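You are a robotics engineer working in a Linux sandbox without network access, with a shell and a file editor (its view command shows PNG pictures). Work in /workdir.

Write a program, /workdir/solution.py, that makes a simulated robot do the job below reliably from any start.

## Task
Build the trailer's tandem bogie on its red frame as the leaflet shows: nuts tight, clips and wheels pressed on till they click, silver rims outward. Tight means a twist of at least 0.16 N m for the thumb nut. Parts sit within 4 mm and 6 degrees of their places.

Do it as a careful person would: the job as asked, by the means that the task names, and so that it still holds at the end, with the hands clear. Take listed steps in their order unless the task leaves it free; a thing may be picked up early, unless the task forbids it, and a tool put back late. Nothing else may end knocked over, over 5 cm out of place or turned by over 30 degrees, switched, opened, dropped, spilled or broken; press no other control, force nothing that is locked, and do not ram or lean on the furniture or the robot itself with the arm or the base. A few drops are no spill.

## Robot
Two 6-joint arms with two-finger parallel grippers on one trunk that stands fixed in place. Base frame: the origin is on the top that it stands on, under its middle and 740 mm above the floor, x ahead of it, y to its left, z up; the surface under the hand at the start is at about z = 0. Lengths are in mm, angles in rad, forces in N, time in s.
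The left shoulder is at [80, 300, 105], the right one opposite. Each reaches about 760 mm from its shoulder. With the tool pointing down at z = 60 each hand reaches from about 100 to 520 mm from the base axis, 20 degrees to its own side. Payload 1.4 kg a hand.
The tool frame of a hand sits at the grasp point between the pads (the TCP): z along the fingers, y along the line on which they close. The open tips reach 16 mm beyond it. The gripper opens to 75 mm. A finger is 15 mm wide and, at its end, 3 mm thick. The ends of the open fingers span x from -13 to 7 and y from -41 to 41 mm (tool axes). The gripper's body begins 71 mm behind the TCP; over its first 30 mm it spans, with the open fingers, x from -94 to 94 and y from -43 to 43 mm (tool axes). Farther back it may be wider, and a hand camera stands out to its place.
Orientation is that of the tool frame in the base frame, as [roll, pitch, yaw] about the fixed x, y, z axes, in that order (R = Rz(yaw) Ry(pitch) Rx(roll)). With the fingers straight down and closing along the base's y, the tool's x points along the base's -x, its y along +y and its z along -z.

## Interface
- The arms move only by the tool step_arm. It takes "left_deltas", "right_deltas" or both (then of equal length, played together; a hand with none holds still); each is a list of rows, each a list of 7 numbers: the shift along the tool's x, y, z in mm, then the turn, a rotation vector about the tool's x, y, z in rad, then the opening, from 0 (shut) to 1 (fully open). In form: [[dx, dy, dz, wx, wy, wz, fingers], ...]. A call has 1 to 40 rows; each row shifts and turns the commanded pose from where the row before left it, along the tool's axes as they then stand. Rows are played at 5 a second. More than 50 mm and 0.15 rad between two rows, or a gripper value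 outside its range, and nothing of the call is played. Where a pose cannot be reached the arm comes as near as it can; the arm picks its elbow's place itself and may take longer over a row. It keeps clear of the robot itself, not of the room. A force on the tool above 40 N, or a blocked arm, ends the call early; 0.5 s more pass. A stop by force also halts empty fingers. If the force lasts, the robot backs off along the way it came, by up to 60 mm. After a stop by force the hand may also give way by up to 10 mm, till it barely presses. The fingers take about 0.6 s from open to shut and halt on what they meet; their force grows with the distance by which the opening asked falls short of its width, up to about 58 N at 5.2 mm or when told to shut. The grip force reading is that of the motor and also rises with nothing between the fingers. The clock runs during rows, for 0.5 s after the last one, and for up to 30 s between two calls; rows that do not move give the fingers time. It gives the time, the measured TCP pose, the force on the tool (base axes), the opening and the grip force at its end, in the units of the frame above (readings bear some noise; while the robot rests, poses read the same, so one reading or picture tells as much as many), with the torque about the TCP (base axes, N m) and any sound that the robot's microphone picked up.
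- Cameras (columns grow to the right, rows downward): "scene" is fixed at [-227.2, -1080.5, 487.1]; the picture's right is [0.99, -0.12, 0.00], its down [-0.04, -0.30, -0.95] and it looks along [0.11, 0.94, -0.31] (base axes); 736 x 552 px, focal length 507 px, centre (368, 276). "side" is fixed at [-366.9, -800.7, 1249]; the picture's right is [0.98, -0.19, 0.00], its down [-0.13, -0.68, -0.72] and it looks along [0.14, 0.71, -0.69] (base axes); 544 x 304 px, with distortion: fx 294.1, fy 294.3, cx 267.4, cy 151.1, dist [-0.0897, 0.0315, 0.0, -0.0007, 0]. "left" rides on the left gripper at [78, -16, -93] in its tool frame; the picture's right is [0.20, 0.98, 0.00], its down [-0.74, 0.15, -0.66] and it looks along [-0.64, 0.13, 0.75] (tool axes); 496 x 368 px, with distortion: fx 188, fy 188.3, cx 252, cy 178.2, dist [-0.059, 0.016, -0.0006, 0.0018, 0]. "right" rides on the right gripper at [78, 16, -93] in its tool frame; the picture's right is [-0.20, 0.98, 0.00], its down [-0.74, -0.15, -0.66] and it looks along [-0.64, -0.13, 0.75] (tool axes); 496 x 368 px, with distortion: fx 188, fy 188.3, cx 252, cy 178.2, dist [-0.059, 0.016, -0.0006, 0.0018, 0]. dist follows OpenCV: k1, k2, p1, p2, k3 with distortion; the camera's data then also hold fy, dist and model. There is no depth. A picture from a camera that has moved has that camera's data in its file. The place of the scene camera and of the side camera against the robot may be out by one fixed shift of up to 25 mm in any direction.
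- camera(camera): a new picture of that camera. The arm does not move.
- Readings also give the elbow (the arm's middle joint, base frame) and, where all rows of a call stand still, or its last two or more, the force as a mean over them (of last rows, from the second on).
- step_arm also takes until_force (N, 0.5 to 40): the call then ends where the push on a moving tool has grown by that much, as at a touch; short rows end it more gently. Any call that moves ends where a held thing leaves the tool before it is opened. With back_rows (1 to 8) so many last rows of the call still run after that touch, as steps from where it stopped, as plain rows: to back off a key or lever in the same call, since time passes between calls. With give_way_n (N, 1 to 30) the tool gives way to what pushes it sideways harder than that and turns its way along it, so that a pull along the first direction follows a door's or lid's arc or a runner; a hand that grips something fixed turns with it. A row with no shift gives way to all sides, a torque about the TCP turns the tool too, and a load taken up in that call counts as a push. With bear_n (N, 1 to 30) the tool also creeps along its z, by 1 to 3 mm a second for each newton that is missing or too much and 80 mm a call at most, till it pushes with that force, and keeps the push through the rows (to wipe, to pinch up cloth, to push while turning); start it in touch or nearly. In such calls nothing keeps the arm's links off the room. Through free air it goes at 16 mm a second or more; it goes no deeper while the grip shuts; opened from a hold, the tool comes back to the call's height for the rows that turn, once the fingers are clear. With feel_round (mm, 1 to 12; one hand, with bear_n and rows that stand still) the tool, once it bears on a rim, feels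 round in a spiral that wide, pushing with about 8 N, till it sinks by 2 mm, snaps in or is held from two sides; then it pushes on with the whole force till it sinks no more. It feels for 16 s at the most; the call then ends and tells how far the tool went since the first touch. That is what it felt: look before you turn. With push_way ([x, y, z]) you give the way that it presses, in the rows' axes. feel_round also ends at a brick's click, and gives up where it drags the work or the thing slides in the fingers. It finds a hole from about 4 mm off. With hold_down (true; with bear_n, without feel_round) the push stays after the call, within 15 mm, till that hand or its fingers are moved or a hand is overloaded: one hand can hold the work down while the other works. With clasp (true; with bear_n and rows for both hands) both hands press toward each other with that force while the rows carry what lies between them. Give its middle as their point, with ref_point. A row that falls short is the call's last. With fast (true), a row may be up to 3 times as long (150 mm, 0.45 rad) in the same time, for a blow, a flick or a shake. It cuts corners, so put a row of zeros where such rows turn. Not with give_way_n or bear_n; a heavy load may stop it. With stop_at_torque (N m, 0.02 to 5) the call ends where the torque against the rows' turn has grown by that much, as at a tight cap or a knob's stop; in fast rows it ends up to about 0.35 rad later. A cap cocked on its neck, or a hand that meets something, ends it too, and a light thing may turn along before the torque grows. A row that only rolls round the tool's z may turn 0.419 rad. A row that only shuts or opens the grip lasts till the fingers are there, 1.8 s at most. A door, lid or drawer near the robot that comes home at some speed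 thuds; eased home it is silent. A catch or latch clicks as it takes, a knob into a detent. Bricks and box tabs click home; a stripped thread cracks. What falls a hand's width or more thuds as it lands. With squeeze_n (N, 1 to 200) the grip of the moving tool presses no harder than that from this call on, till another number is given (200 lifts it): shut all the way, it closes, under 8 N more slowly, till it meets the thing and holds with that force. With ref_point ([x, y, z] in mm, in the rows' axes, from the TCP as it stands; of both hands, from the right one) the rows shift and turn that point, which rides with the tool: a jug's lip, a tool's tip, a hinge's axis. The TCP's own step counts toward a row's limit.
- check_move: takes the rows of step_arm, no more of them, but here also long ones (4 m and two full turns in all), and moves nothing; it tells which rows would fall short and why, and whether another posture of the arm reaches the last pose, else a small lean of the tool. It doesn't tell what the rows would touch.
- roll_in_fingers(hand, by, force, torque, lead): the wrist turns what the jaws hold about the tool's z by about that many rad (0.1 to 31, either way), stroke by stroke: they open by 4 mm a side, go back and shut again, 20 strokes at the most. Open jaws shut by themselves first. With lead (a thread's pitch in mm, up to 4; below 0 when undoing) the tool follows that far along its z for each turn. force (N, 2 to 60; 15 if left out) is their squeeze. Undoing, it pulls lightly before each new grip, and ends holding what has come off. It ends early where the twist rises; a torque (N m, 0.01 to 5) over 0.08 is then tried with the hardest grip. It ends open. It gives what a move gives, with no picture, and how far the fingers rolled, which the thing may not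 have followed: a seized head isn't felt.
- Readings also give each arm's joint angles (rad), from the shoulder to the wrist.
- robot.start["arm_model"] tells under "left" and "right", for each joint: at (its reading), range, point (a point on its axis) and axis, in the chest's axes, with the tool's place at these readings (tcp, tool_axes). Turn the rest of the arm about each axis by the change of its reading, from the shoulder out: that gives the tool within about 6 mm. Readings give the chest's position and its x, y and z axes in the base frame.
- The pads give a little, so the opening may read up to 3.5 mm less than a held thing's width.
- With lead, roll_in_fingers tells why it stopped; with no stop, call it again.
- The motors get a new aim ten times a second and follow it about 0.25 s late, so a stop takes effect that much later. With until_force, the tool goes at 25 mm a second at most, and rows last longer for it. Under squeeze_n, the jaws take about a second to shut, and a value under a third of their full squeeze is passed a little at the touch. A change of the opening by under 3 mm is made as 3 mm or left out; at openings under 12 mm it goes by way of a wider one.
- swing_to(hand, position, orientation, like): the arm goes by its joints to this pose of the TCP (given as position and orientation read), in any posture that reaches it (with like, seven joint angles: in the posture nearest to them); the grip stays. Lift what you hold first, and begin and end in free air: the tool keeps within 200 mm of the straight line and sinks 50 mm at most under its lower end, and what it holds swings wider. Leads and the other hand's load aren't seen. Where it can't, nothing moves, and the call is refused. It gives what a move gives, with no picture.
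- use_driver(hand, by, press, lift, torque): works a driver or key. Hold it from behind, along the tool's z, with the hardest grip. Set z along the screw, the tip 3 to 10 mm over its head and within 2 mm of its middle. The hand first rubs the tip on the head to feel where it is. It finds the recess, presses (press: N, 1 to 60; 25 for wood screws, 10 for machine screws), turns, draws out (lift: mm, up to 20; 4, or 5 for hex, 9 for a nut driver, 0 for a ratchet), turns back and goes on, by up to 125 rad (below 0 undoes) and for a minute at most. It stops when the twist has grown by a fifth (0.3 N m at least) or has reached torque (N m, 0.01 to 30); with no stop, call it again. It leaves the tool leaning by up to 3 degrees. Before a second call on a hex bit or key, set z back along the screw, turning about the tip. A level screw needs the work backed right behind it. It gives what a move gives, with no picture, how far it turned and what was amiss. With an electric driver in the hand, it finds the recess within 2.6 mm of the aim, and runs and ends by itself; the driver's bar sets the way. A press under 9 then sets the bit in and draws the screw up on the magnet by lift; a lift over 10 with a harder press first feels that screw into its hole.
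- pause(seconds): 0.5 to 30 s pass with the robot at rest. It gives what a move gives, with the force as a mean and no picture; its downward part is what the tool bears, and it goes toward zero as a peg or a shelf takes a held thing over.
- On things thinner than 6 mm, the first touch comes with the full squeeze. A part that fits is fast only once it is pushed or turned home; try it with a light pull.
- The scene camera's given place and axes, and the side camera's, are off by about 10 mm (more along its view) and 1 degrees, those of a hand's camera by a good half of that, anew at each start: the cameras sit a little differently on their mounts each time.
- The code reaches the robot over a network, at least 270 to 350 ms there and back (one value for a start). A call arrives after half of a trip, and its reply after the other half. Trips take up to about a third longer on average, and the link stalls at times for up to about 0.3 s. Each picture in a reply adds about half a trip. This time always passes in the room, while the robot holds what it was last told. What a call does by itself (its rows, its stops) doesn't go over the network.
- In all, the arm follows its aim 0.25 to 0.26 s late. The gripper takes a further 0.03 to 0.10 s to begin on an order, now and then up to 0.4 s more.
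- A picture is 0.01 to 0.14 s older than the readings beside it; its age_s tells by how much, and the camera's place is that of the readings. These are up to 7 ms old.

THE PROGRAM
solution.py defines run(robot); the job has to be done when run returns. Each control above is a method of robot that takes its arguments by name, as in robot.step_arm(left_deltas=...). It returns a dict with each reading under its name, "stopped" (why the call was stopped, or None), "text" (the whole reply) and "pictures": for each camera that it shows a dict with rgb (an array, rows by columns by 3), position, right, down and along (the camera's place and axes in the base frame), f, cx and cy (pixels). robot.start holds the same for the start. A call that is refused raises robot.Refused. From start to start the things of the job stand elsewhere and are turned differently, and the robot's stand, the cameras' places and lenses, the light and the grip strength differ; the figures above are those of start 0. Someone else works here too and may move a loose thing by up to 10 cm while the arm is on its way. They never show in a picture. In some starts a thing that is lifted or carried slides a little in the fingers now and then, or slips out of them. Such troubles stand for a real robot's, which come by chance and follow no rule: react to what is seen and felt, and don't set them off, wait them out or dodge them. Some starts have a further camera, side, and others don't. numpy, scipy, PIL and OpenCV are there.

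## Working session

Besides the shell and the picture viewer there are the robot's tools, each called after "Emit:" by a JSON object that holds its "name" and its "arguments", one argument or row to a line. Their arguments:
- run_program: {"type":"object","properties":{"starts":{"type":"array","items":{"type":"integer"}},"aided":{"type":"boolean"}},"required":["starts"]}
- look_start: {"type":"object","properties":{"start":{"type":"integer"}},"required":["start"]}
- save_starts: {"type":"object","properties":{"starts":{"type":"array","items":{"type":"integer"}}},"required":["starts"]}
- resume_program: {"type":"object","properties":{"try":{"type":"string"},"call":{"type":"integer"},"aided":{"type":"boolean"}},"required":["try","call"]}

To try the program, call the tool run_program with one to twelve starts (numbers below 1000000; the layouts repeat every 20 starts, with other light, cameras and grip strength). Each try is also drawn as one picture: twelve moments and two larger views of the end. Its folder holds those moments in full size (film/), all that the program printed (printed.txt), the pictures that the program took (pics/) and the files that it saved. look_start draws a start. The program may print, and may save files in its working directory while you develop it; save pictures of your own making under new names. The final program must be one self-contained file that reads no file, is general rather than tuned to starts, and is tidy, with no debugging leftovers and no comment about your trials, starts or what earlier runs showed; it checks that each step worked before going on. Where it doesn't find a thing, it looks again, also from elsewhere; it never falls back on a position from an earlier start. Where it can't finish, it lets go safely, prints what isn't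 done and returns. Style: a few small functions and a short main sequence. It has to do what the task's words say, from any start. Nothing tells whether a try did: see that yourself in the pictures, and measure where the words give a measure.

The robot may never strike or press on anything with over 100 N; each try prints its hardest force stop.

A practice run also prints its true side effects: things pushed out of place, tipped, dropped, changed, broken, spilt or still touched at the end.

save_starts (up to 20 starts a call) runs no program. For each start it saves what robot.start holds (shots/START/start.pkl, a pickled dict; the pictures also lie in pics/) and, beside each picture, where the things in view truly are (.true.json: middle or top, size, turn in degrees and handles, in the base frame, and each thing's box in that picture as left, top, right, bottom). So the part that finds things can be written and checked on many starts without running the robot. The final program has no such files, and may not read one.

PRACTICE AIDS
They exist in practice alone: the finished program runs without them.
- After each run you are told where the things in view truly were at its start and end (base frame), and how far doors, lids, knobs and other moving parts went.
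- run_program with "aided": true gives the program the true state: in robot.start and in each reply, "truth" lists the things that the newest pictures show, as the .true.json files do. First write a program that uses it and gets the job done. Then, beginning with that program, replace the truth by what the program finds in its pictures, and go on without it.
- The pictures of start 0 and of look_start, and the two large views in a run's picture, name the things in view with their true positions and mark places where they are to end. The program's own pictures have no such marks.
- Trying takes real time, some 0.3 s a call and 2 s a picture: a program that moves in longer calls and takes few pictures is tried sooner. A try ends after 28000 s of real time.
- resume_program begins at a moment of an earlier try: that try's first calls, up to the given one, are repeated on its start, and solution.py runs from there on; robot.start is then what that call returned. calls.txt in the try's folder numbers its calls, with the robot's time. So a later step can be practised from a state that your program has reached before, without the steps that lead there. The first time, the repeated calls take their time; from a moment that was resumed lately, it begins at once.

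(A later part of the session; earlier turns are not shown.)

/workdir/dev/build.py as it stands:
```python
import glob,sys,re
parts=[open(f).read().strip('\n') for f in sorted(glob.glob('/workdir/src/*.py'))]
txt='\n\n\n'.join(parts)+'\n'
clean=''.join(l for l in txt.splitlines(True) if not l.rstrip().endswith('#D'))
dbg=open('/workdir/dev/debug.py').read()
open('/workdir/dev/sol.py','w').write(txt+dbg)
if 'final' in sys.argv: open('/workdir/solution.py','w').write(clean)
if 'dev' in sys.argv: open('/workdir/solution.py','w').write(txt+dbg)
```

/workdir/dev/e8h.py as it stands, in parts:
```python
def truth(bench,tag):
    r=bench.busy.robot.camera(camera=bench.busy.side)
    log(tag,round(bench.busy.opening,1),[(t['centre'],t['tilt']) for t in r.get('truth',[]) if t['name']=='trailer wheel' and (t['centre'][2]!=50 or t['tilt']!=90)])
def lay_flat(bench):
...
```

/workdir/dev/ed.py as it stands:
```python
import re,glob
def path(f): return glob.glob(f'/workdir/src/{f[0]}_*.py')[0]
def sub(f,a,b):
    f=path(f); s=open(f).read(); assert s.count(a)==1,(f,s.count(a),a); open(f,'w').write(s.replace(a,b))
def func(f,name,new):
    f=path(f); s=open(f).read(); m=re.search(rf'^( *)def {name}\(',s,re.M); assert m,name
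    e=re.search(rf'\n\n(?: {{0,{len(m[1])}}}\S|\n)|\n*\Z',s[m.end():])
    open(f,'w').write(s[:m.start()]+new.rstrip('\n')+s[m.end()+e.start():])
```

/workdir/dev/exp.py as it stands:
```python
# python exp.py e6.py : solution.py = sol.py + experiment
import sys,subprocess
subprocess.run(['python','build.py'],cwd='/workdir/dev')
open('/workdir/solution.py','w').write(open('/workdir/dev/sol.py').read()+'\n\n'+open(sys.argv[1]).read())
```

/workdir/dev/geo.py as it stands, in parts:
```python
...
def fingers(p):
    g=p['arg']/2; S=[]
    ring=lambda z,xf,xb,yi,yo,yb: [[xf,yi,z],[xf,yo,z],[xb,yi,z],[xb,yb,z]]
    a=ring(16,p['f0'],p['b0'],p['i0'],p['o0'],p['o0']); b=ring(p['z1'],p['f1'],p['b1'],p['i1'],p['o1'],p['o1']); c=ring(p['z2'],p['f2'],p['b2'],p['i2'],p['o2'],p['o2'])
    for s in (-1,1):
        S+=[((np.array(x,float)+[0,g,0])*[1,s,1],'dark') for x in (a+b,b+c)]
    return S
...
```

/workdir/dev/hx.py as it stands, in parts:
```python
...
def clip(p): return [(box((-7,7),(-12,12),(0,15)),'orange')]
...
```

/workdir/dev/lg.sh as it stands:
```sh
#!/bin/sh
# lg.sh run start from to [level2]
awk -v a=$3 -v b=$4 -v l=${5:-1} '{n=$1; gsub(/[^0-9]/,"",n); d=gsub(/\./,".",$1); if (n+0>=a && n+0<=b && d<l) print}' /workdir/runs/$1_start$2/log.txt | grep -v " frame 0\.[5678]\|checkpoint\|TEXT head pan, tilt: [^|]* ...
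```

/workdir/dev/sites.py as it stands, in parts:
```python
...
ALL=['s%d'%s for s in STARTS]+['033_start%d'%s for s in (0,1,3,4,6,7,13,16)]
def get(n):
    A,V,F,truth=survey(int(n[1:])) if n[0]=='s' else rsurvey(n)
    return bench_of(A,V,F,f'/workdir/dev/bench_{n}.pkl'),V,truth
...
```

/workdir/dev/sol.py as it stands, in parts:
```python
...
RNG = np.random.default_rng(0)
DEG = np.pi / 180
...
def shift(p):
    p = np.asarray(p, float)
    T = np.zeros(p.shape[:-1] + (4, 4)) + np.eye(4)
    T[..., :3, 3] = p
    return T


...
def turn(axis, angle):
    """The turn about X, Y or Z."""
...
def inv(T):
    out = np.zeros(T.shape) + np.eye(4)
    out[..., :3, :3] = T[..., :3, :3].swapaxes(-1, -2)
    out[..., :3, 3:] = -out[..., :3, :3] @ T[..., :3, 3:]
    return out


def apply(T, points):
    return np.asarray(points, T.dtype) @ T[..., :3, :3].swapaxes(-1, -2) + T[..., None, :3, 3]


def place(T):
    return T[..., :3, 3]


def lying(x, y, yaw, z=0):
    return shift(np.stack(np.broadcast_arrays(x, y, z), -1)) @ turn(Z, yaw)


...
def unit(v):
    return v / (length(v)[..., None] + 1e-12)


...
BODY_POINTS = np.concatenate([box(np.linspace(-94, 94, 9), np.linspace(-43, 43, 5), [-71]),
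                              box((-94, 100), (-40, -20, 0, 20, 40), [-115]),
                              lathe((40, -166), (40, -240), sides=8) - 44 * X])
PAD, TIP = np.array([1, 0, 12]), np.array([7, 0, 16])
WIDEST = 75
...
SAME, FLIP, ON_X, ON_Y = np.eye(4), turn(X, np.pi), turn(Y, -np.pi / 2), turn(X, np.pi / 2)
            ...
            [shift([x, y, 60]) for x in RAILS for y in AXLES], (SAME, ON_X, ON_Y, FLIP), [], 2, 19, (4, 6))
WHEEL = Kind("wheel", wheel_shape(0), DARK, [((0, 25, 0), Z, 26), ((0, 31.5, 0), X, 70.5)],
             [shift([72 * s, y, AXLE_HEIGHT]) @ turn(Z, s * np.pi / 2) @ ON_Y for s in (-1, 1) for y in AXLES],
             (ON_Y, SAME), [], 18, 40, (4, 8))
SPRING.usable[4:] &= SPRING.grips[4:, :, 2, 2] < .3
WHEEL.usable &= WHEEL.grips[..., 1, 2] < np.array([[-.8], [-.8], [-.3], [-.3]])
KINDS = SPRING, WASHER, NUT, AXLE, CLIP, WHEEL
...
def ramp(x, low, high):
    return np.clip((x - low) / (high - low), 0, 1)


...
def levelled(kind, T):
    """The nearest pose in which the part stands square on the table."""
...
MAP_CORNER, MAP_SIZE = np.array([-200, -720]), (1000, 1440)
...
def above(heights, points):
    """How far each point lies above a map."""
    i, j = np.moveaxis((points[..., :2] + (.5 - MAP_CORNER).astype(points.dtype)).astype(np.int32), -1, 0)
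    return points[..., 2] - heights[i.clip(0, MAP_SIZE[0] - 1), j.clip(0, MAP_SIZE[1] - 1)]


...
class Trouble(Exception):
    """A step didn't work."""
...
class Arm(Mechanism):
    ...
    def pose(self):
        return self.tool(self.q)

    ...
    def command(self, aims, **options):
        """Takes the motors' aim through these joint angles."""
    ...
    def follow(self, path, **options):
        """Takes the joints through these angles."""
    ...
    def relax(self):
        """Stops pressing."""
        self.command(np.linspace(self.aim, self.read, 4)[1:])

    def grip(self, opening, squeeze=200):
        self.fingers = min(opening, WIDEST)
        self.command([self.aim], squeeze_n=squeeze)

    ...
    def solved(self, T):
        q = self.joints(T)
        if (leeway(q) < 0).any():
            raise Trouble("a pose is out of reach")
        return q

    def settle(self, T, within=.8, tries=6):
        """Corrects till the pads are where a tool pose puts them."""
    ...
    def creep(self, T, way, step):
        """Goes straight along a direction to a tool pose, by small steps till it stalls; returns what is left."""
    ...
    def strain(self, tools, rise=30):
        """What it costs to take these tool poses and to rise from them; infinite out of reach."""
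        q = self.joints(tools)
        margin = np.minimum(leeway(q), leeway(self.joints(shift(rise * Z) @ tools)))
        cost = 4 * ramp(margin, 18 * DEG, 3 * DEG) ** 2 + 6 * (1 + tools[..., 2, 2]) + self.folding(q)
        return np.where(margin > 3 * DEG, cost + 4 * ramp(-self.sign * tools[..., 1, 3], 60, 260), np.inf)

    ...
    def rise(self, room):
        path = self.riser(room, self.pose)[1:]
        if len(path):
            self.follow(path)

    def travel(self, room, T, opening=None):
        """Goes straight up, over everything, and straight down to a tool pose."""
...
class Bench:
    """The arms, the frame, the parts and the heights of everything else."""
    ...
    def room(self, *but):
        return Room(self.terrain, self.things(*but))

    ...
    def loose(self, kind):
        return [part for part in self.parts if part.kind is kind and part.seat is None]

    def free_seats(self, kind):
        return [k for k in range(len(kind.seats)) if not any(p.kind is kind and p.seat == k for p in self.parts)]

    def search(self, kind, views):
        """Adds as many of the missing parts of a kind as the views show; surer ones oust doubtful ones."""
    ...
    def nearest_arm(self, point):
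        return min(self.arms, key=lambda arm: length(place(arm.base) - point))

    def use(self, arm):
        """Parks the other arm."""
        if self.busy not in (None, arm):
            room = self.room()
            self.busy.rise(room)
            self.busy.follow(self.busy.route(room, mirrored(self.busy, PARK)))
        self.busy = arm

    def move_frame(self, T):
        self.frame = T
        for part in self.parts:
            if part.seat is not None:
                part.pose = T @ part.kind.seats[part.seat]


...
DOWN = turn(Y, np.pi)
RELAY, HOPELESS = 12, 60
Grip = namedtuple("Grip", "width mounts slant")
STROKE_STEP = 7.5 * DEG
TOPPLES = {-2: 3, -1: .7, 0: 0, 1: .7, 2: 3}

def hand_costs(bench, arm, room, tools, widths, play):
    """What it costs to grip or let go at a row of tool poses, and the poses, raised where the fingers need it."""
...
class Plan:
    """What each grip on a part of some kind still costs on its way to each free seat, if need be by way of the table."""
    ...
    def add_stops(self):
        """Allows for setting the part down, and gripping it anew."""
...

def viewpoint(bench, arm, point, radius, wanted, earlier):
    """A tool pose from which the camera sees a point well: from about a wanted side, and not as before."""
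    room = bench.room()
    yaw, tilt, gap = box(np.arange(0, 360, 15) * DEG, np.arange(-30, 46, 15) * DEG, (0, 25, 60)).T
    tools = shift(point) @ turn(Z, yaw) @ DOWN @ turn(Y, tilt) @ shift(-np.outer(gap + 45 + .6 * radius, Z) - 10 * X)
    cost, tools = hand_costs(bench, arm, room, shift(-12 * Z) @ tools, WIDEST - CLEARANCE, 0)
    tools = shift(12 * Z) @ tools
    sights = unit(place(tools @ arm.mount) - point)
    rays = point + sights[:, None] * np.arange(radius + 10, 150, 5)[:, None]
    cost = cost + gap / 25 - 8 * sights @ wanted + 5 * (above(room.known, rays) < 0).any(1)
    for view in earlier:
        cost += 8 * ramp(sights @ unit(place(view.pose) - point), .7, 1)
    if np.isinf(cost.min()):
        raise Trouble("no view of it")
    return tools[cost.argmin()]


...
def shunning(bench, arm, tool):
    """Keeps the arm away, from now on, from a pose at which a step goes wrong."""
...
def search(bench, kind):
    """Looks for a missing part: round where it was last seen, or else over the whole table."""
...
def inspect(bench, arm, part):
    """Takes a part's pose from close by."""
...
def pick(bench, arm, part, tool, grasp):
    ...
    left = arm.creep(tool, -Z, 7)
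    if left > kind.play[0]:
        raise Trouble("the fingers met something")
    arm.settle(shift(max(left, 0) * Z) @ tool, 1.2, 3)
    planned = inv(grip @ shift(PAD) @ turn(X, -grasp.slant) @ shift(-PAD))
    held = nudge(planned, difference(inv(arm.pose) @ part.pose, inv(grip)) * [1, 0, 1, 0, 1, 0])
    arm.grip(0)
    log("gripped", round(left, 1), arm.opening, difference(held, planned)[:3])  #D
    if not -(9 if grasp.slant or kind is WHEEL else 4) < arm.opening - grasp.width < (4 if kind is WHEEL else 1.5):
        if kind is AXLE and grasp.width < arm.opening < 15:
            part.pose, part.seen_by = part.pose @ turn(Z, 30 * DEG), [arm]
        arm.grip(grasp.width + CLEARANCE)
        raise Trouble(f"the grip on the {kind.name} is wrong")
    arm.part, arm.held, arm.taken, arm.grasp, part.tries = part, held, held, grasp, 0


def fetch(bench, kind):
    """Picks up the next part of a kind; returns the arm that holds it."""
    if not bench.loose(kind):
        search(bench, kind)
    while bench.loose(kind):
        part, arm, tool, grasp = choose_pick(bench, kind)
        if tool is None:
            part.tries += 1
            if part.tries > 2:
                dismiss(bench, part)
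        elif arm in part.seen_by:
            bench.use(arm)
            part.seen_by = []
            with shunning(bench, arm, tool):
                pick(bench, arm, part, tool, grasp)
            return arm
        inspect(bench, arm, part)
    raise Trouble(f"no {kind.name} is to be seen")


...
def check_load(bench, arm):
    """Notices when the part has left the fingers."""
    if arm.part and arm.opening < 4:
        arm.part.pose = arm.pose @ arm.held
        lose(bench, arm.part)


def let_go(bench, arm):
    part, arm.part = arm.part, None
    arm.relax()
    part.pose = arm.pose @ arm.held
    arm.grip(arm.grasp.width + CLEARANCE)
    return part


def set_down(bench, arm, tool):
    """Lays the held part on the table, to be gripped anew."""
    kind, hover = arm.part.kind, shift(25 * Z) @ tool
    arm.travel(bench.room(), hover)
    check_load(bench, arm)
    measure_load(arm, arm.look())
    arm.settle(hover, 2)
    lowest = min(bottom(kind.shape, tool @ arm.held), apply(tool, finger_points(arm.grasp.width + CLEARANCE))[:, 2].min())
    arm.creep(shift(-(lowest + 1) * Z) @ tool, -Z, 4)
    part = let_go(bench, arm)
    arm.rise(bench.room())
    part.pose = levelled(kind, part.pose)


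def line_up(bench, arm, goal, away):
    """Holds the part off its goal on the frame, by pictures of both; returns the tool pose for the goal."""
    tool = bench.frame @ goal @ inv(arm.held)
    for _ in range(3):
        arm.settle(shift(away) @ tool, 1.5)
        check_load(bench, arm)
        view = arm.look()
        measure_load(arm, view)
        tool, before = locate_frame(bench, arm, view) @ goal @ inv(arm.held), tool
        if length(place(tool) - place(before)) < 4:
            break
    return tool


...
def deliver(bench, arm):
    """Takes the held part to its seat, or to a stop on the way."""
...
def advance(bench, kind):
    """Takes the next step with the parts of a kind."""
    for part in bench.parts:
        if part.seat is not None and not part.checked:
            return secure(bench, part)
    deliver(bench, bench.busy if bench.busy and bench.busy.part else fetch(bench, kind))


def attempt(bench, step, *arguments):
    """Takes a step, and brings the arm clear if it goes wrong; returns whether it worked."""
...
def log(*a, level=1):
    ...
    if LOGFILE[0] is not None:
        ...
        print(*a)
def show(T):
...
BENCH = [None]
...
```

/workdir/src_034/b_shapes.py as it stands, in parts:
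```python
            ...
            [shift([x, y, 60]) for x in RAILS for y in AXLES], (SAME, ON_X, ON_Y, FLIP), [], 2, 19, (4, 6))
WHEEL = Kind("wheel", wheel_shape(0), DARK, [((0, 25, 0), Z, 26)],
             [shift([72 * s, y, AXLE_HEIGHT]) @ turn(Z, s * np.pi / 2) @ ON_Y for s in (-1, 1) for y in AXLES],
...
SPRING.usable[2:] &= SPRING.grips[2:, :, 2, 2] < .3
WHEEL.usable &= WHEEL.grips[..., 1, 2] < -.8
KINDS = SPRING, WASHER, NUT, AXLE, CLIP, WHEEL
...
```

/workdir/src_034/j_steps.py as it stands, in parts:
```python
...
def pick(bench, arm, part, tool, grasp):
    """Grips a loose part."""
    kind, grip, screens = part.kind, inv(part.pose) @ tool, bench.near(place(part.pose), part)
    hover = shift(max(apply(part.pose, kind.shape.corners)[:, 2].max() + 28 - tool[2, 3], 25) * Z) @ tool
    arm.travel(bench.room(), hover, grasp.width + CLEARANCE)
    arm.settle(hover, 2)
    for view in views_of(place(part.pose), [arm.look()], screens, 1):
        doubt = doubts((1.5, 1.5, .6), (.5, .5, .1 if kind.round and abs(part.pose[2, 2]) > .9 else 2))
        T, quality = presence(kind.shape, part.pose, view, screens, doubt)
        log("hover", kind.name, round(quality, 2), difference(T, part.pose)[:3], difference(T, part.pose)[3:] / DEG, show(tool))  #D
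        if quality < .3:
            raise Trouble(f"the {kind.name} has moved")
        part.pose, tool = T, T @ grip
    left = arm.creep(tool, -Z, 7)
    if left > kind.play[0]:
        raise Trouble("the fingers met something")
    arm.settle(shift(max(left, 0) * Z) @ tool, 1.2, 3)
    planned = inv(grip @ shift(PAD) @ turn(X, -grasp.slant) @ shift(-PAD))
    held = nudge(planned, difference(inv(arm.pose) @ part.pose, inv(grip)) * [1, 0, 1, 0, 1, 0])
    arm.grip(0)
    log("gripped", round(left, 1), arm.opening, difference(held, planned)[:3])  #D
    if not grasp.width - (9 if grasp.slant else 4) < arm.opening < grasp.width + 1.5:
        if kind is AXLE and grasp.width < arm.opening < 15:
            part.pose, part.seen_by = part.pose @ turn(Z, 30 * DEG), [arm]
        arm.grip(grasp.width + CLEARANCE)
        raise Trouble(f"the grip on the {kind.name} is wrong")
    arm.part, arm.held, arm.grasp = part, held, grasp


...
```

```bash
cd /workdir/dev; W=130 ./lg.sh 037 7 48 900 | grep "\] R \|TROUBLE\|dropped\|Error" | sed 's/\.0,/,/g; s/\.0\]/]/g'
```

```text
[66] dropped 74.5 [([317, 108, 35], 41)]
[98] R 0 4 cost -3.0 left -0.6 0.4 pushed 74.5 [([332, 97, 13], 0)]
[101] R shut 74.3 74.3 [([332, 97, 13], 0)]
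[103] TROUBLE stopped in row 1 (left hand): the held thing left the tool
[123] R 0 10 cost -0.7 left 0.1 0.1 pushed 75.1 [([327, 96, 13], 0)]
[126] R shut 74.5 74.5 [([327, 96, 13], 0)]
[132] R lifted 74.5 [([326, 95, 73], 0)]
[134] R waited 74.5 [([326, 95, 73], 0)]
[173] R 0 25 cost 2.3 left 1.8 -0.3 pushed 75.1 [([306, 70, 17], 6)]
[176] R shut 71.8 71.8 [([304, 69, 18], 6)]
[179] TROUBLE stopped in row 1 (left hand): the held thing left the tool
[202] R 25 6 cost 3.4 left -1.0 0.9 pushed 75.1 [([300, 68, 17], 7)]
[205] R shut 74.5 74.5 [([300, 68, 17], 7)]
[210] TROUBLE stopped in row 1 (left hand): the held thing left the tool
[230] R 25 20 cost 3.7 left -1.5 0.5 pushed 75.1 [([299, 81, 13], 0)]
[232] TROUBLE stopped in row 1 (left hand): the held thing left the tool
[259] R -42 8 cost 1.0 left -1.5 3.3 pushed 75.1 [([285, 80, 13], 0)]
[262] R shut 74.5 74.5 [([285, 80, 13], 0)]
[265] TROUBLE stopped in row 1 (left hand): the held thing left the tool
[290] R 0 200 cost 2.4 left -0.9 1.6 pushed 75.1 [([282, 80, 13], 0)]
[293] R shut 72.2 72.2 [([282, 80, 13], 0)]
[295] TROUBLE stopped in row 1 (left hand): the held thing left the tool
[319] R 10 2 cost 2.6 left -0.8 1.5 pushed 75.1 [([258, 79, 13], 0)]
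[322] R shut 75.1 75.1 [([258, 79, 13], 0)]
[325] TROUBLE stopped in row 1 (left hand): the held thing left the tool
```

```bash
cd /workdir/runs; for d in 029* 03[0-7]*; do [ -f $d/log.txt ] && awk -v d=$d '/hover/{k=$3" "$4} /gripped/{g=$1;n++} /TEXT.*left the tool/{print d,$1,"gripped at",g,k} END{printf "   (%s %d grips)\n",d,n}' $d/log.txt; done | grep -v "037\|036_start.*grips" | paste -sd' ' | fold -w 220; grep -h "\] load" 03[34]*/log.txt | sed 's/[][]/ /g' | awk '{d=sqrt($4*$4+$6*$6); r=sqrt($8*$8); if (d>4.5||r>6) print}' | sed 's/  */ /g' | paste -sd'|' | cut -c1-1500
```

```text
   (029_start0 4 grips)    (030_start0 1 grips)    (031_start0 2 grips)    (032_start0 15 grips)    (033_start0 13 grips)    (033_start1 20 grips)    (033_start13 15 grips)    (033_start16 12 grips) 033_start3 [808] grip
ped at [806] wheel 0.42    (033_start3 19 grips)    (033_start4 21 grips)    (033_start6 2 grips) 033_start7 [488] gripped at [486] axle 0.57    (033_start7 24 grips)    (034_start0 16 grips) 034_start11 [848] gripped at
 [847] axle 0.53    (034_start11 16 grips)    (034_start12 18 grips)    (034_start14 3 grips) 034_start15 [65] gripped at [63] leaf spring 034_start15 [199] gripped at [197] leaf spring    (034_start15 11 grips)    (034_
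start17 17 grips)    (034_start2 1 grips)    (034_start5 1 grips)    (034_start8 43 grips)    (034_start9 1 grips)    (035_start11 0 grips)
 872 load 0.8 1.5 0.2 -4.7 0.5 -0. 1.7 25.5| 1139 load 0.86 -0.6 0.1 1. -0. 10.3 0.1 13.2| 976 load 0.71 0.7 0.4 -7. -1.2 1.8 0.4 25.5| 862 load 0.7 2.7 0.2 -3.7 -0. -1.2 0.1 23.2| 1182 load 0.54 1. 0.8 -6.7 -2.7 1.6 0.9 25.8| 188 load 0.89 -1.7 0.1 1.2 0. -10.1 0. 16.7| 1015 load 0.65 -4.8 -0.4 -1.4 -0.3 -0.3 -0.6 25.4
```

```bash
cd /workdir/dev; cat e8h.py - > e8.py <<'EOF'
def job(robot):
    bench = Bench(robot); BENCH[0]=bench
    arm,part,spot=lay_flat(bench)
    for tilt,squeeze in [(0,10),(0,14),(0,18),(8,10),(8,14),(0,8),(0,25),(0,12),(-42,12),(15,12)]:
        try:
            inspect(bench,arm,part); c=place(part.pose)*[1,1,0]
            yaw=np.arange(0,360,10)*DEG; B=shift(c)@turn(Z,yaw)
            if tilt>=0: tools=B@shift([30,0,4+11*np.sin(tilt*DEG)])@DOWN@turn(Y,tilt*DEG)@shift(-TIP)
            else: tools=B@shift([30,0,10])@turn(Z,np.pi)@DOWN@turn(Y,tilt*DEG)@shift([4.4,0,-16])
            ends=shift(60*Z)@B@shift([21,0,13])@turn(Y,-55*DEG)@shift([-21,0,-13])@inv(B)@tools@shift([0,0,0])
            ends=shift(B[:,:3,0]*14*-1)@ends
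            cost=hand_costs(bench,arm,bench.room(part),tools,66,0)[0]+(B[:,:3,0]@unit(spot-c))+hand_costs(bench,arm,bench.room(part),ends,66,0)[0]
            k=cost.argmin(); T=tools[k]; way=-B[k,:3,0]
            arm.travel(bench.room(),shift(35*Z)@T,75); arm.settle(shift(35*Z)@T,1.5); l1=arm.creep(T,-Z,7); arm.settle(T,1.2,3)
            l2=arm.creep(shift(way*13)@T,way,3); truth(bench,f'R {tilt} {squeeze} cost {cost[k]:.1f} left {l1:.1f} {l2:.1f} pushed')
            arm.grip(0,squeeze); log('R   shut',arm.opening)
            if arm.opening>55:
                P=arm.pose; piv=shift(place(P@shift(TIP)))@B[k]@shift(-c)
                arm.follow(arm.solved(shift(np.outer([2,5,10,20,35,50,60],Z))@P)); truth(bench,'R   lifted')
                path=arm.solved(shift(60*Z)@piv@turn(Y,-np.linspace(0,55,12)*DEG)@inv(piv)@P)
                arm.follow(path); truth(bench,'R   turned'); arm.command([arm.aim]*25); truth(bench,'R   waited'); arm.follow(path[::-1]); arm.creep(P,-Z,10)
            arm.grip(75); arm.rise(bench.room())
            part.pose=shift(way*5)@part.pose
        except Trouble as e:
            log('TROUBLE',e)
            with suppress(Trouble): arm.relax(); arm.grip(75); arm.rise(bench.room())
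            others=[p for p in bench.loose(WHEEL) if p is not part]
            if part in bench.parts: bench.parts.remove(part)
            bench.last_seen=c*1.; search(bench,WHEEL); part=[p for p in bench.loose(WHEEL) if p not in others][0]; arm=bench.busy
            if abs(part.pose[2,2])<.5: log('R stands'); return
plain_run=job
EOF
python exp.py e8.py
```

```text
(no output)
```

Emit:
{"name": "run_program", "arguments": {
  "starts": [4,13],
  "aided": true
}}

```text
start 4: the program ran to its end; ended at 322 s after 153 calls; force stops 0; side effects: bg wheel10 is still touched; picture: runs/038_start4/film.png
truly, at the start (base frame, mm): bogie frame middle [309.0, -134.0, 35.0], turned 117.0 degrees; leaf spring middle [483.0, 320.0, 11.0], turned -140.0 degrees; clamp washer middle [321.0, 66.0, 4.0], turned 52.0 degrees; leaf spring middle [537.0, 173.0, 11.0], turned -176.0 degrees; clamp washer middle [337.0, 452.0, 4.0], turned 106.0 degrees; axle middle [214.0, -403.0, 16.0], turned 147.0 degrees; axle middle [497.0, -299.0, 23.0], turned -90.0 degrees; thumb nut middle [310.0, 381.0, 6.0], turned 35.0 degrees; thumb nut middle [391.0, 99.0, 6.0], turned 164.0 degrees; trailer wheel middle [239.0, 214.0, 50.0], turned -91.0 degrees; trailer wheel middle [350.0, -277.0, 50.0], turned -91.0 degrees; trailer wheel middle [239.0, 156.0, 50.0], turned -91.0 degrees; trailer wheel middle [349.0, -335.0, 50.0], turned -91.0 degrees; axle clip middle [246.0, -2.0, 7.0], turned 97.0 degrees; axle clip middle [524.0, 3.0, 7.0], turned 153.0 degrees; axle clip middle [320.0, 316.0, 7.0], turned -53.0 degrees
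truly, at the end (base frame, mm): bogie frame middle [309.0, -134.0, 35.0], turned 117.0 degrees; leaf spring middle [483.0, 320.0, 11.0], turned -140.0 degrees; clamp washer middle [321.0, 66.0, 4.0], turned 52.0 degrees; leaf spring middle [537.0, 173.0, 11.0], turned -176.0 degrees; clamp washer middle [337.0, 452.0, 4.0], turned 106.0 degrees; axle middle [214.0, -403.0, 16.0], turned 147.0 degrees; axle middle [497.0, -299.0, 23.0], turned -90.0 degrees; thumb nut middle [310.0, 381.0, 6.0], turned 35.0 degrees; thumb nut middle [391.0, 99.0, 6.0], turned 164.0 degrees; trailer wheel middle [233.0, 224.0, 51.0], turned 77.0 degrees; trailer wheel middle [350.0, -277.0, 50.0], turned -91.0 degrees; trailer wheel middle [332.0, 229.0, 135.0], turned -5.0 degrees; trailer wheel middle [349.0, -335.0, 50.0], turned -91.0 degrees; axle clip middle [246.0, -2.0, 7.0], turned 97.0 degrees; axle clip middle [524.0, 3.0, 7.0], turned 153.0 degrees; axle clip middle [320.0, 316.0, 7.0], turned -53.0 degrees
cpu 69 calls 153 troubles 0

start 13: the program ran to its end; ended at 292 s after 140 calls; force stops 0; side effects: bg wheel10 is still touched; picture: runs/038_start13/film.png
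truly, at the start (base frame, mm): bogie frame middle [304.0, -75.0, 35.0], turned 94.0 degrees; leaf spring middle [435.0, 446.0, 11.0], turned 23.0 degrees; clamp washer middle [196.0, 283.0, 4.0], turned 12.0 degrees; leaf spring middle [354.0, 76.0, 11.0], turned -71.0 degrees; clamp washer middle [138.0, 197.0, 4.0], turned 15.0 degrees; axle middle [405.0, -271.0, 23.0], turned -56.0 degrees; axle middle [445.0, -245.0, 23.0], turned -56.0 degrees; thumb nut middle [507.0, 343.0, 6.0], turned -50.0 degrees; thumb nut middle [461.0, 66.0, 6.0], turned -42.0 degrees; trailer wheel middle [276.0, 271.0, 50.0], turned -86.0 degrees; trailer wheel middle [262.0, -275.0, 50.0], turned -73.0 degrees; trailer wheel middle [280.0, 213.0, 50.0], turned -86.0 degrees; trailer wheel middle [279.0, -330.0, 50.0], turned -73.0 degrees; axle clip middle [150.0, 63.0, 7.0], turned -80.0 degrees; axle clip middle [356.0, 284.0, 7.0], turned -9.0 degrees; axle clip middle [457.0, 338.0, 7.0], turned -159.0 degrees
truly, at the end (base frame, mm): bogie frame middle [304.0, -75.0, 35.0], turned 94.0 degrees; clamp washer middle [196.0, 283.0, 4.0], turned 12.0 degrees; leaf spring middle [354.0, 76.0, 11.0], turned -71.0 degrees; clamp washer middle [138.0, 197.0, 4.0], turned 15.0 degrees; axle middle [405.0, -271.0, 23.0], turned -56.0 degrees; axle middle [445.0, -245.0, 23.0], turned -56.0 degrees; thumb nut middle [461.0, 66.0, 6.0], turned -42.0 degrees; trailer wheel middle [276.0, 271.0, 50.0], turned 93.0 degrees; trailer wheel middle [262.0, -275.0, 50.0], turned -73.0 degrees; trailer wheel middle [267.0, 207.0, 96.0], turned 134.0 degrees; trailer wheel middle [279.0, -330.0, 50.0], turned -73.0 degrees; axle clip middle [150.0, 63.0, 7.0], turned -80.0 degrees; wheel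 cradle middle [278.0, 242.0, 11.0], turned -86.0 degrees; model fire extinguisher middle [240.0, -435.0, 22.0], turned -90.0 degrees; model toolbox middle [235.0, -488.0, 16.0], turned -90.0 degrees; peg board middle [430.0, 195.0, 8.0], turned -90.0 degrees
  raise Trouble(f"the {part.kind.name} isn't where it was")
<run_path>.Trouble: the wheel isn't where it was

During handling of the above exception, another exception occurred:

Traceback (most recent call last):
  File "solution.py", line 2038, in run
    plain_run(robot)
    ~~~~~~~~~^^^^^^^
  File "solution.py", line 2092, in job
    bench.last_seen=c*1.; search(bench,WHEEL); part=[p for p in bench.loose(WHEEL) if p not in others][0]; arm=bench.busy
                                                    ~~~~~~~~~~~~~~~~~~~~~~~~~~~~~~~~~~~~~~~~~~~~~~~~~~^^^
IndexError: list index out of range

cpu 66 calls 140 troubles 0
```

```bash
cd /workdir/dev; for s in 4 13; do W=110 ./lg.sh 038 $s 48 900 | grep "\] R \|TROUBLE\|dropped\|Error" | sed 's/\.0,/,/g; s/\.0\]/]/g; s/stopped in//; s/(.* hand): the held thing//; s/\[[0-9]*\] //; s/cost.*pushed//' | tr '\n' ' ' | sed 's/R \([-0-9]\)/\n\1/g; s/R //g'; echo; done
```

```text
dropped 74.9 [([344, 187, 36], 43)] 
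0 10  74.9 [([326, 193, 13], 0)] shut 73.9 lifted 73.9 [([324, 193, 69], 1)] TROUBLE  row 12  left the tool 
0 14  74.9 [([338, 214, 13], 0)] shut 74.2 lifted 74.2 [([335, 216, 69], 1)] TROUBLE a pose is out of reach stands 
dropped 74.9 [([267, 125, 35], 41)] 
0 10  74.9 [([248, 134, 13], 0)] shut 74.4 lifted 74.4 [([248, 134, 70], 0)] turned 74.4 [([191, 220, 245], 55)] waited 74.4 [([191, 221, 245], 55)] TROUBLE the wheel isn't where it was 
```

```bash
cd /workdir/dev; cat > t.py <<'EOF'
from ed import *
sub('b','[((0, 25, 0), Z, 26), ((0, 31.5, 0), X, 70.5)]','[((0, 25, 0), Z, 26)]')
sub('b','WHEEL.usable &= WHEEL.grips[..., 1, 2] < np.array([[-.8], [-.8], [-.3], [-.3]])','WHEEL.usable &= WHEEL.grips[..., 1, 2] < -.8')
sub('j','''    if not -(9 if grasp.slant or kind is WHEEL else 4) < arm.opening - grasp.width < (4 if kind is WHEEL else 1.5):''','''    if not grasp.width - (9 if grasp.slant else 4) < arm.opening < grasp.width + 1.5:''')
sub('i','''def viewpoint(''','''def choose_tipping(bench, wheel):
    """An arm, its tool pose beside a flat wheel, and the tool poses that tip the wheel upright over a free spot."""
    plan, room, options = Plan(bench, WHEEL), bench.room(wheel), []
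    plan.add_stops()
    around, angles = turn(Z, np.arange(0, 360, 10) * DEG), np.linspace(0, 84, 13) * DEG
    heights = 43 * np.sin(angles) + 13 * np.cos(angles) + 6 + 16 * ramp(angles, 60 * DEG, 84 * DEG)
    spots = shift(place(plan.stops[plan.stops[:, 2, 2] > .9]) * [1, 1, 0])
    paths = (spots[:, None] @ around).reshape(-1, 1, 4, 4) @ shift(np.outer(heights, Z)) @ turn(Y, -angles) @ WEDGE
    tight = (7 - above(room.wide, apply(paths, BODY_POINTS)).min((1, 2))).clip(0)
    tools = wheel.pose @ (SAME if wheel.pose[2, 2] > 0 else FLIP) @ around @ shift(9 * X) @ WEDGE
    for arm in bench.arms if len(paths) else ():
        first = hand_costs(bench, arm, room, tools, WIDEST - 9, 0)[0]
        first += hand_costs(bench, arm, room, tools @ shift(13 * X), WIDEST - 9, 0)[0]
        then = arm.strain(paths).max(1) + 2 * tight
        options.append((first.min() + then.min(), arm, tools[first.argmin()], paths[then.argmin()]))
    cost, *best = min(options, key=lambda option: option[0], default=[np.inf])
    log("tipping", round(cost, 1), len(spots), *([show(best[1]), show(best[2][-1])] if best else []))  #D
    if cost > HOPELESS:
        raise Trouble("no room to stand the wheel up")
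    return best


def viewpoint(''')
sub('i','''TOPPLES = ''','''WEDGE = shift([21, 0, -9]) @ DOWN @ shift(-TIP)
TOPPLES = ''')
sub('j','''def line_up(''','''def lies_flat(part):
    return part.kind is WHEEL and abs(part.pose[2, 2]) > .75


def stand_up(bench, wheel):
    """Stands a flat wheel on its tread. It is too wide to be gripped, but wedges between the open fingers."""
    arm, tool, tipping = choose_tipping(bench, wheel)
    bench.use(arm)
    wheel.seen_by = []
    with shunning(bench, arm, tool):
        arm.travel(bench.room(), shift(35 * Z) @ tool, WIDEST)
        arm.settle(shift(35 * Z) @ tool, 1.5)
        if arm.creep(tool, -Z, 7) > 5:
            raise Trouble("the fingers met something")
        arm.settle(tool, 1.2, 3)
        arm.creep(tool @ shift(13 * X), tool[:3, 0], 3)
        arm.grip(0, 12)
        log("wedged", arm.opening)  #D
        arm.part, arm.held, arm.grasp = wheel, inv(tool @ shift(9 * X)) @ wheel.pose, Grip(WIDEST, False, 0)
        arm.taken = arm.held
        arm.travel(bench.room(), tipping[0])
        check_load(bench, arm)
    arm.follow(arm.solved(tipping[1:]))
    lay_down(bench, arm)


def line_up(''')
sub('j','''    part = let_go(bench, arm)
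    arm.rise(bench.room())
    part.pose = levelled(kind, part.pose)
''','''    lay_down(bench, arm)
''')
sub('j','''def set_down(''','''def lay_down(bench, arm):
    """Lets go just above the table, where the part comes to rest."""
    part = let_go(bench, arm)
    part.pose = levelled(part.kind, part.pose)
    arm.rise(bench.room())


def set_down(''')
sub('j','''    deliver(bench, bench.busy if bench.busy and bench.busy.part else fetch(bench, kind))
''','''    if bench.busy and bench.busy.part:
        return deliver(bench, bench.busy)
    if not bench.loose(kind):
        search(bench, kind)
    for wheel in filter(lies_flat, bench.loose(kind)):
        if wheel.tries < 6:
            wheel.tries += bool(wheel.seen_by)
            return stand_up(bench, wheel) if wheel.seen_by else inspect(bench, bench.nearest_arm(place(wheel.pose)), wheel)
    deliver(bench, fetch(bench, kind))
''')
sub('j','''    if not bench.loose(kind):
        search(bench, kind)
    while bench.loose(kind):''','''    while bench.loose(kind):''')
EOF
python t.py; cat e8h.py - > e8.py <<'EOF'
def job(robot):
    bench = Bench(robot); BENCH[0]=bench
    for cycle in range(3):
        arm,part,spot=lay_flat(bench)
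        for k in range(8):
            if len(bench.loose(WHEEL))<4: attempt(bench,search,WHEEL)
            flat=[p for p in bench.loose(WHEEL) if lies_flat(p)]
            if not flat: break
            attempt(bench,advance,WHEEL); truth(bench,'R step')
        for p in bench.loose(WHEEL):
            if p.pose[2,3]<46 and not lies_flat(p): attempt(bench,inspect,bench.busy,p)
plain_run=job
EOF
python exp.py e8.py; cat > t2.py <<'EOF'
from sites import *
for n in ALL[::2]:
    b,V,truth=get(n); w=b.loose(WHEEL)[0]; out=[]
    for p in b.parts:
        if p.kind is not WHEEL: p.seat=b.free_seats(p.kind)[0]
    b.move_frame(b.frame); G=cv2.distanceTransform((b.room().near==0).astype(np.uint8),2,5)
    for k in range(5):
        while True:
            c=RNG.uniform([150,-400],[500,400])
            if G[tuple((c-MAP_CORNER).astype(int))]>45: break
        w.pose=lying(*c,0,13); t=time.time(); sol.LEVEL=k==0
        try: a,T,P=choose_tipping(b,w); out.append(a.side[0])
        except Trouble as e: out.append(str(c.round()))
    print(n,out,round(time.time()-t,1))
EOF
OMP_NUM_THREADS=1 python t2.py | cut -c1-150
```

```text
tipping 7.1 8 (157.9,-423.2,20.0 yaw 80 z [-0.0, -0.0, -1.0]) (456.2,-308.6,94.7 yaw 160 z [0.93, -0.34, -0.1])
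s0 ['r', 'r', 'l', 'l', 'l'] 0.5
tipping 5.8 8 (197.3,140.2,20.0 yaw 90 z [-0.0, -0.0, -1.0]) (186.9,-17.4,94.7 yaw 140 z [0.76, -0.64, -0.1])
s5 ['l', 'l', 'r', 'l', 'l'] 0.5
tipping 5.4 10 (341.1,363.7,20.0 yaw 180 z [0.0, 0.0, -1.0]) (220.7,4.0,94.7 yaw 80 z [-0.17, -0.98, -0.1])
s8 ['l', 'l', '[155. 291.]', 'l', 'r'] 0.6
tipping 5.4 9 (188.0,157.3,20.0 yaw 130 z [0.0, -0.0, -1.0]) (388.6,83.8,94.7 yaw 110 z [0.34, -0.93, -0.1])
s14 ['l', 'l', '[ 475. -347.]', 'r', 'l'] 0.5
tipping inf 6 (497.8,-219.3,20.0 yaw 180 z [0.0, 0.0, -1.0]) (356.9,172.6,94.7 yaw 140 z [0.76, -0.64, -0.1])
s18 ['[ 461. -219.]', 'r', 'l', 'l', 'l'] 0.3
tipping 5.6 9 (190.5,-108.0,20.0 yaw 180 z [0.0, 0.0, -1.0]) (180.7,36.0,94.7 yaw -80 z [-0.17, 0.98, -0.1])
033_start1 ['r', 'l', 'l', 'l', 'l'] 0.5
tipping 6.4 7 (457.7,-165.8,20.0 yaw -100 z [0.0, 0.0, -1.0]) (168.0,46.5,94.7 yaw -120 z [0.5, 0.86, -0.1])
033_start4 ['r', 'l', 'r', 'l', 'r'] 0.5
tipping 6.3 9 (480.4,-305.7,20.0 yaw -80 z [-0.0, 0.0, -1.0]) (328.0,-213.5,94.7 yaw -120 z [0.5, 0.86, -0.1])
033_start7 ['r', 'r', 'r', 'r', 'r'] 0.5
tipping 5.4 9 (219.5,63.0,20.0 yaw 180 z [0.0, 0.0, -1.0]) (170.7,-56.0,94.7 yaw 80 z [-0.17, -0.98, -0.1])
033_start16 ['l', 'l', 'l', 'l', 'l'] 0.6
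```

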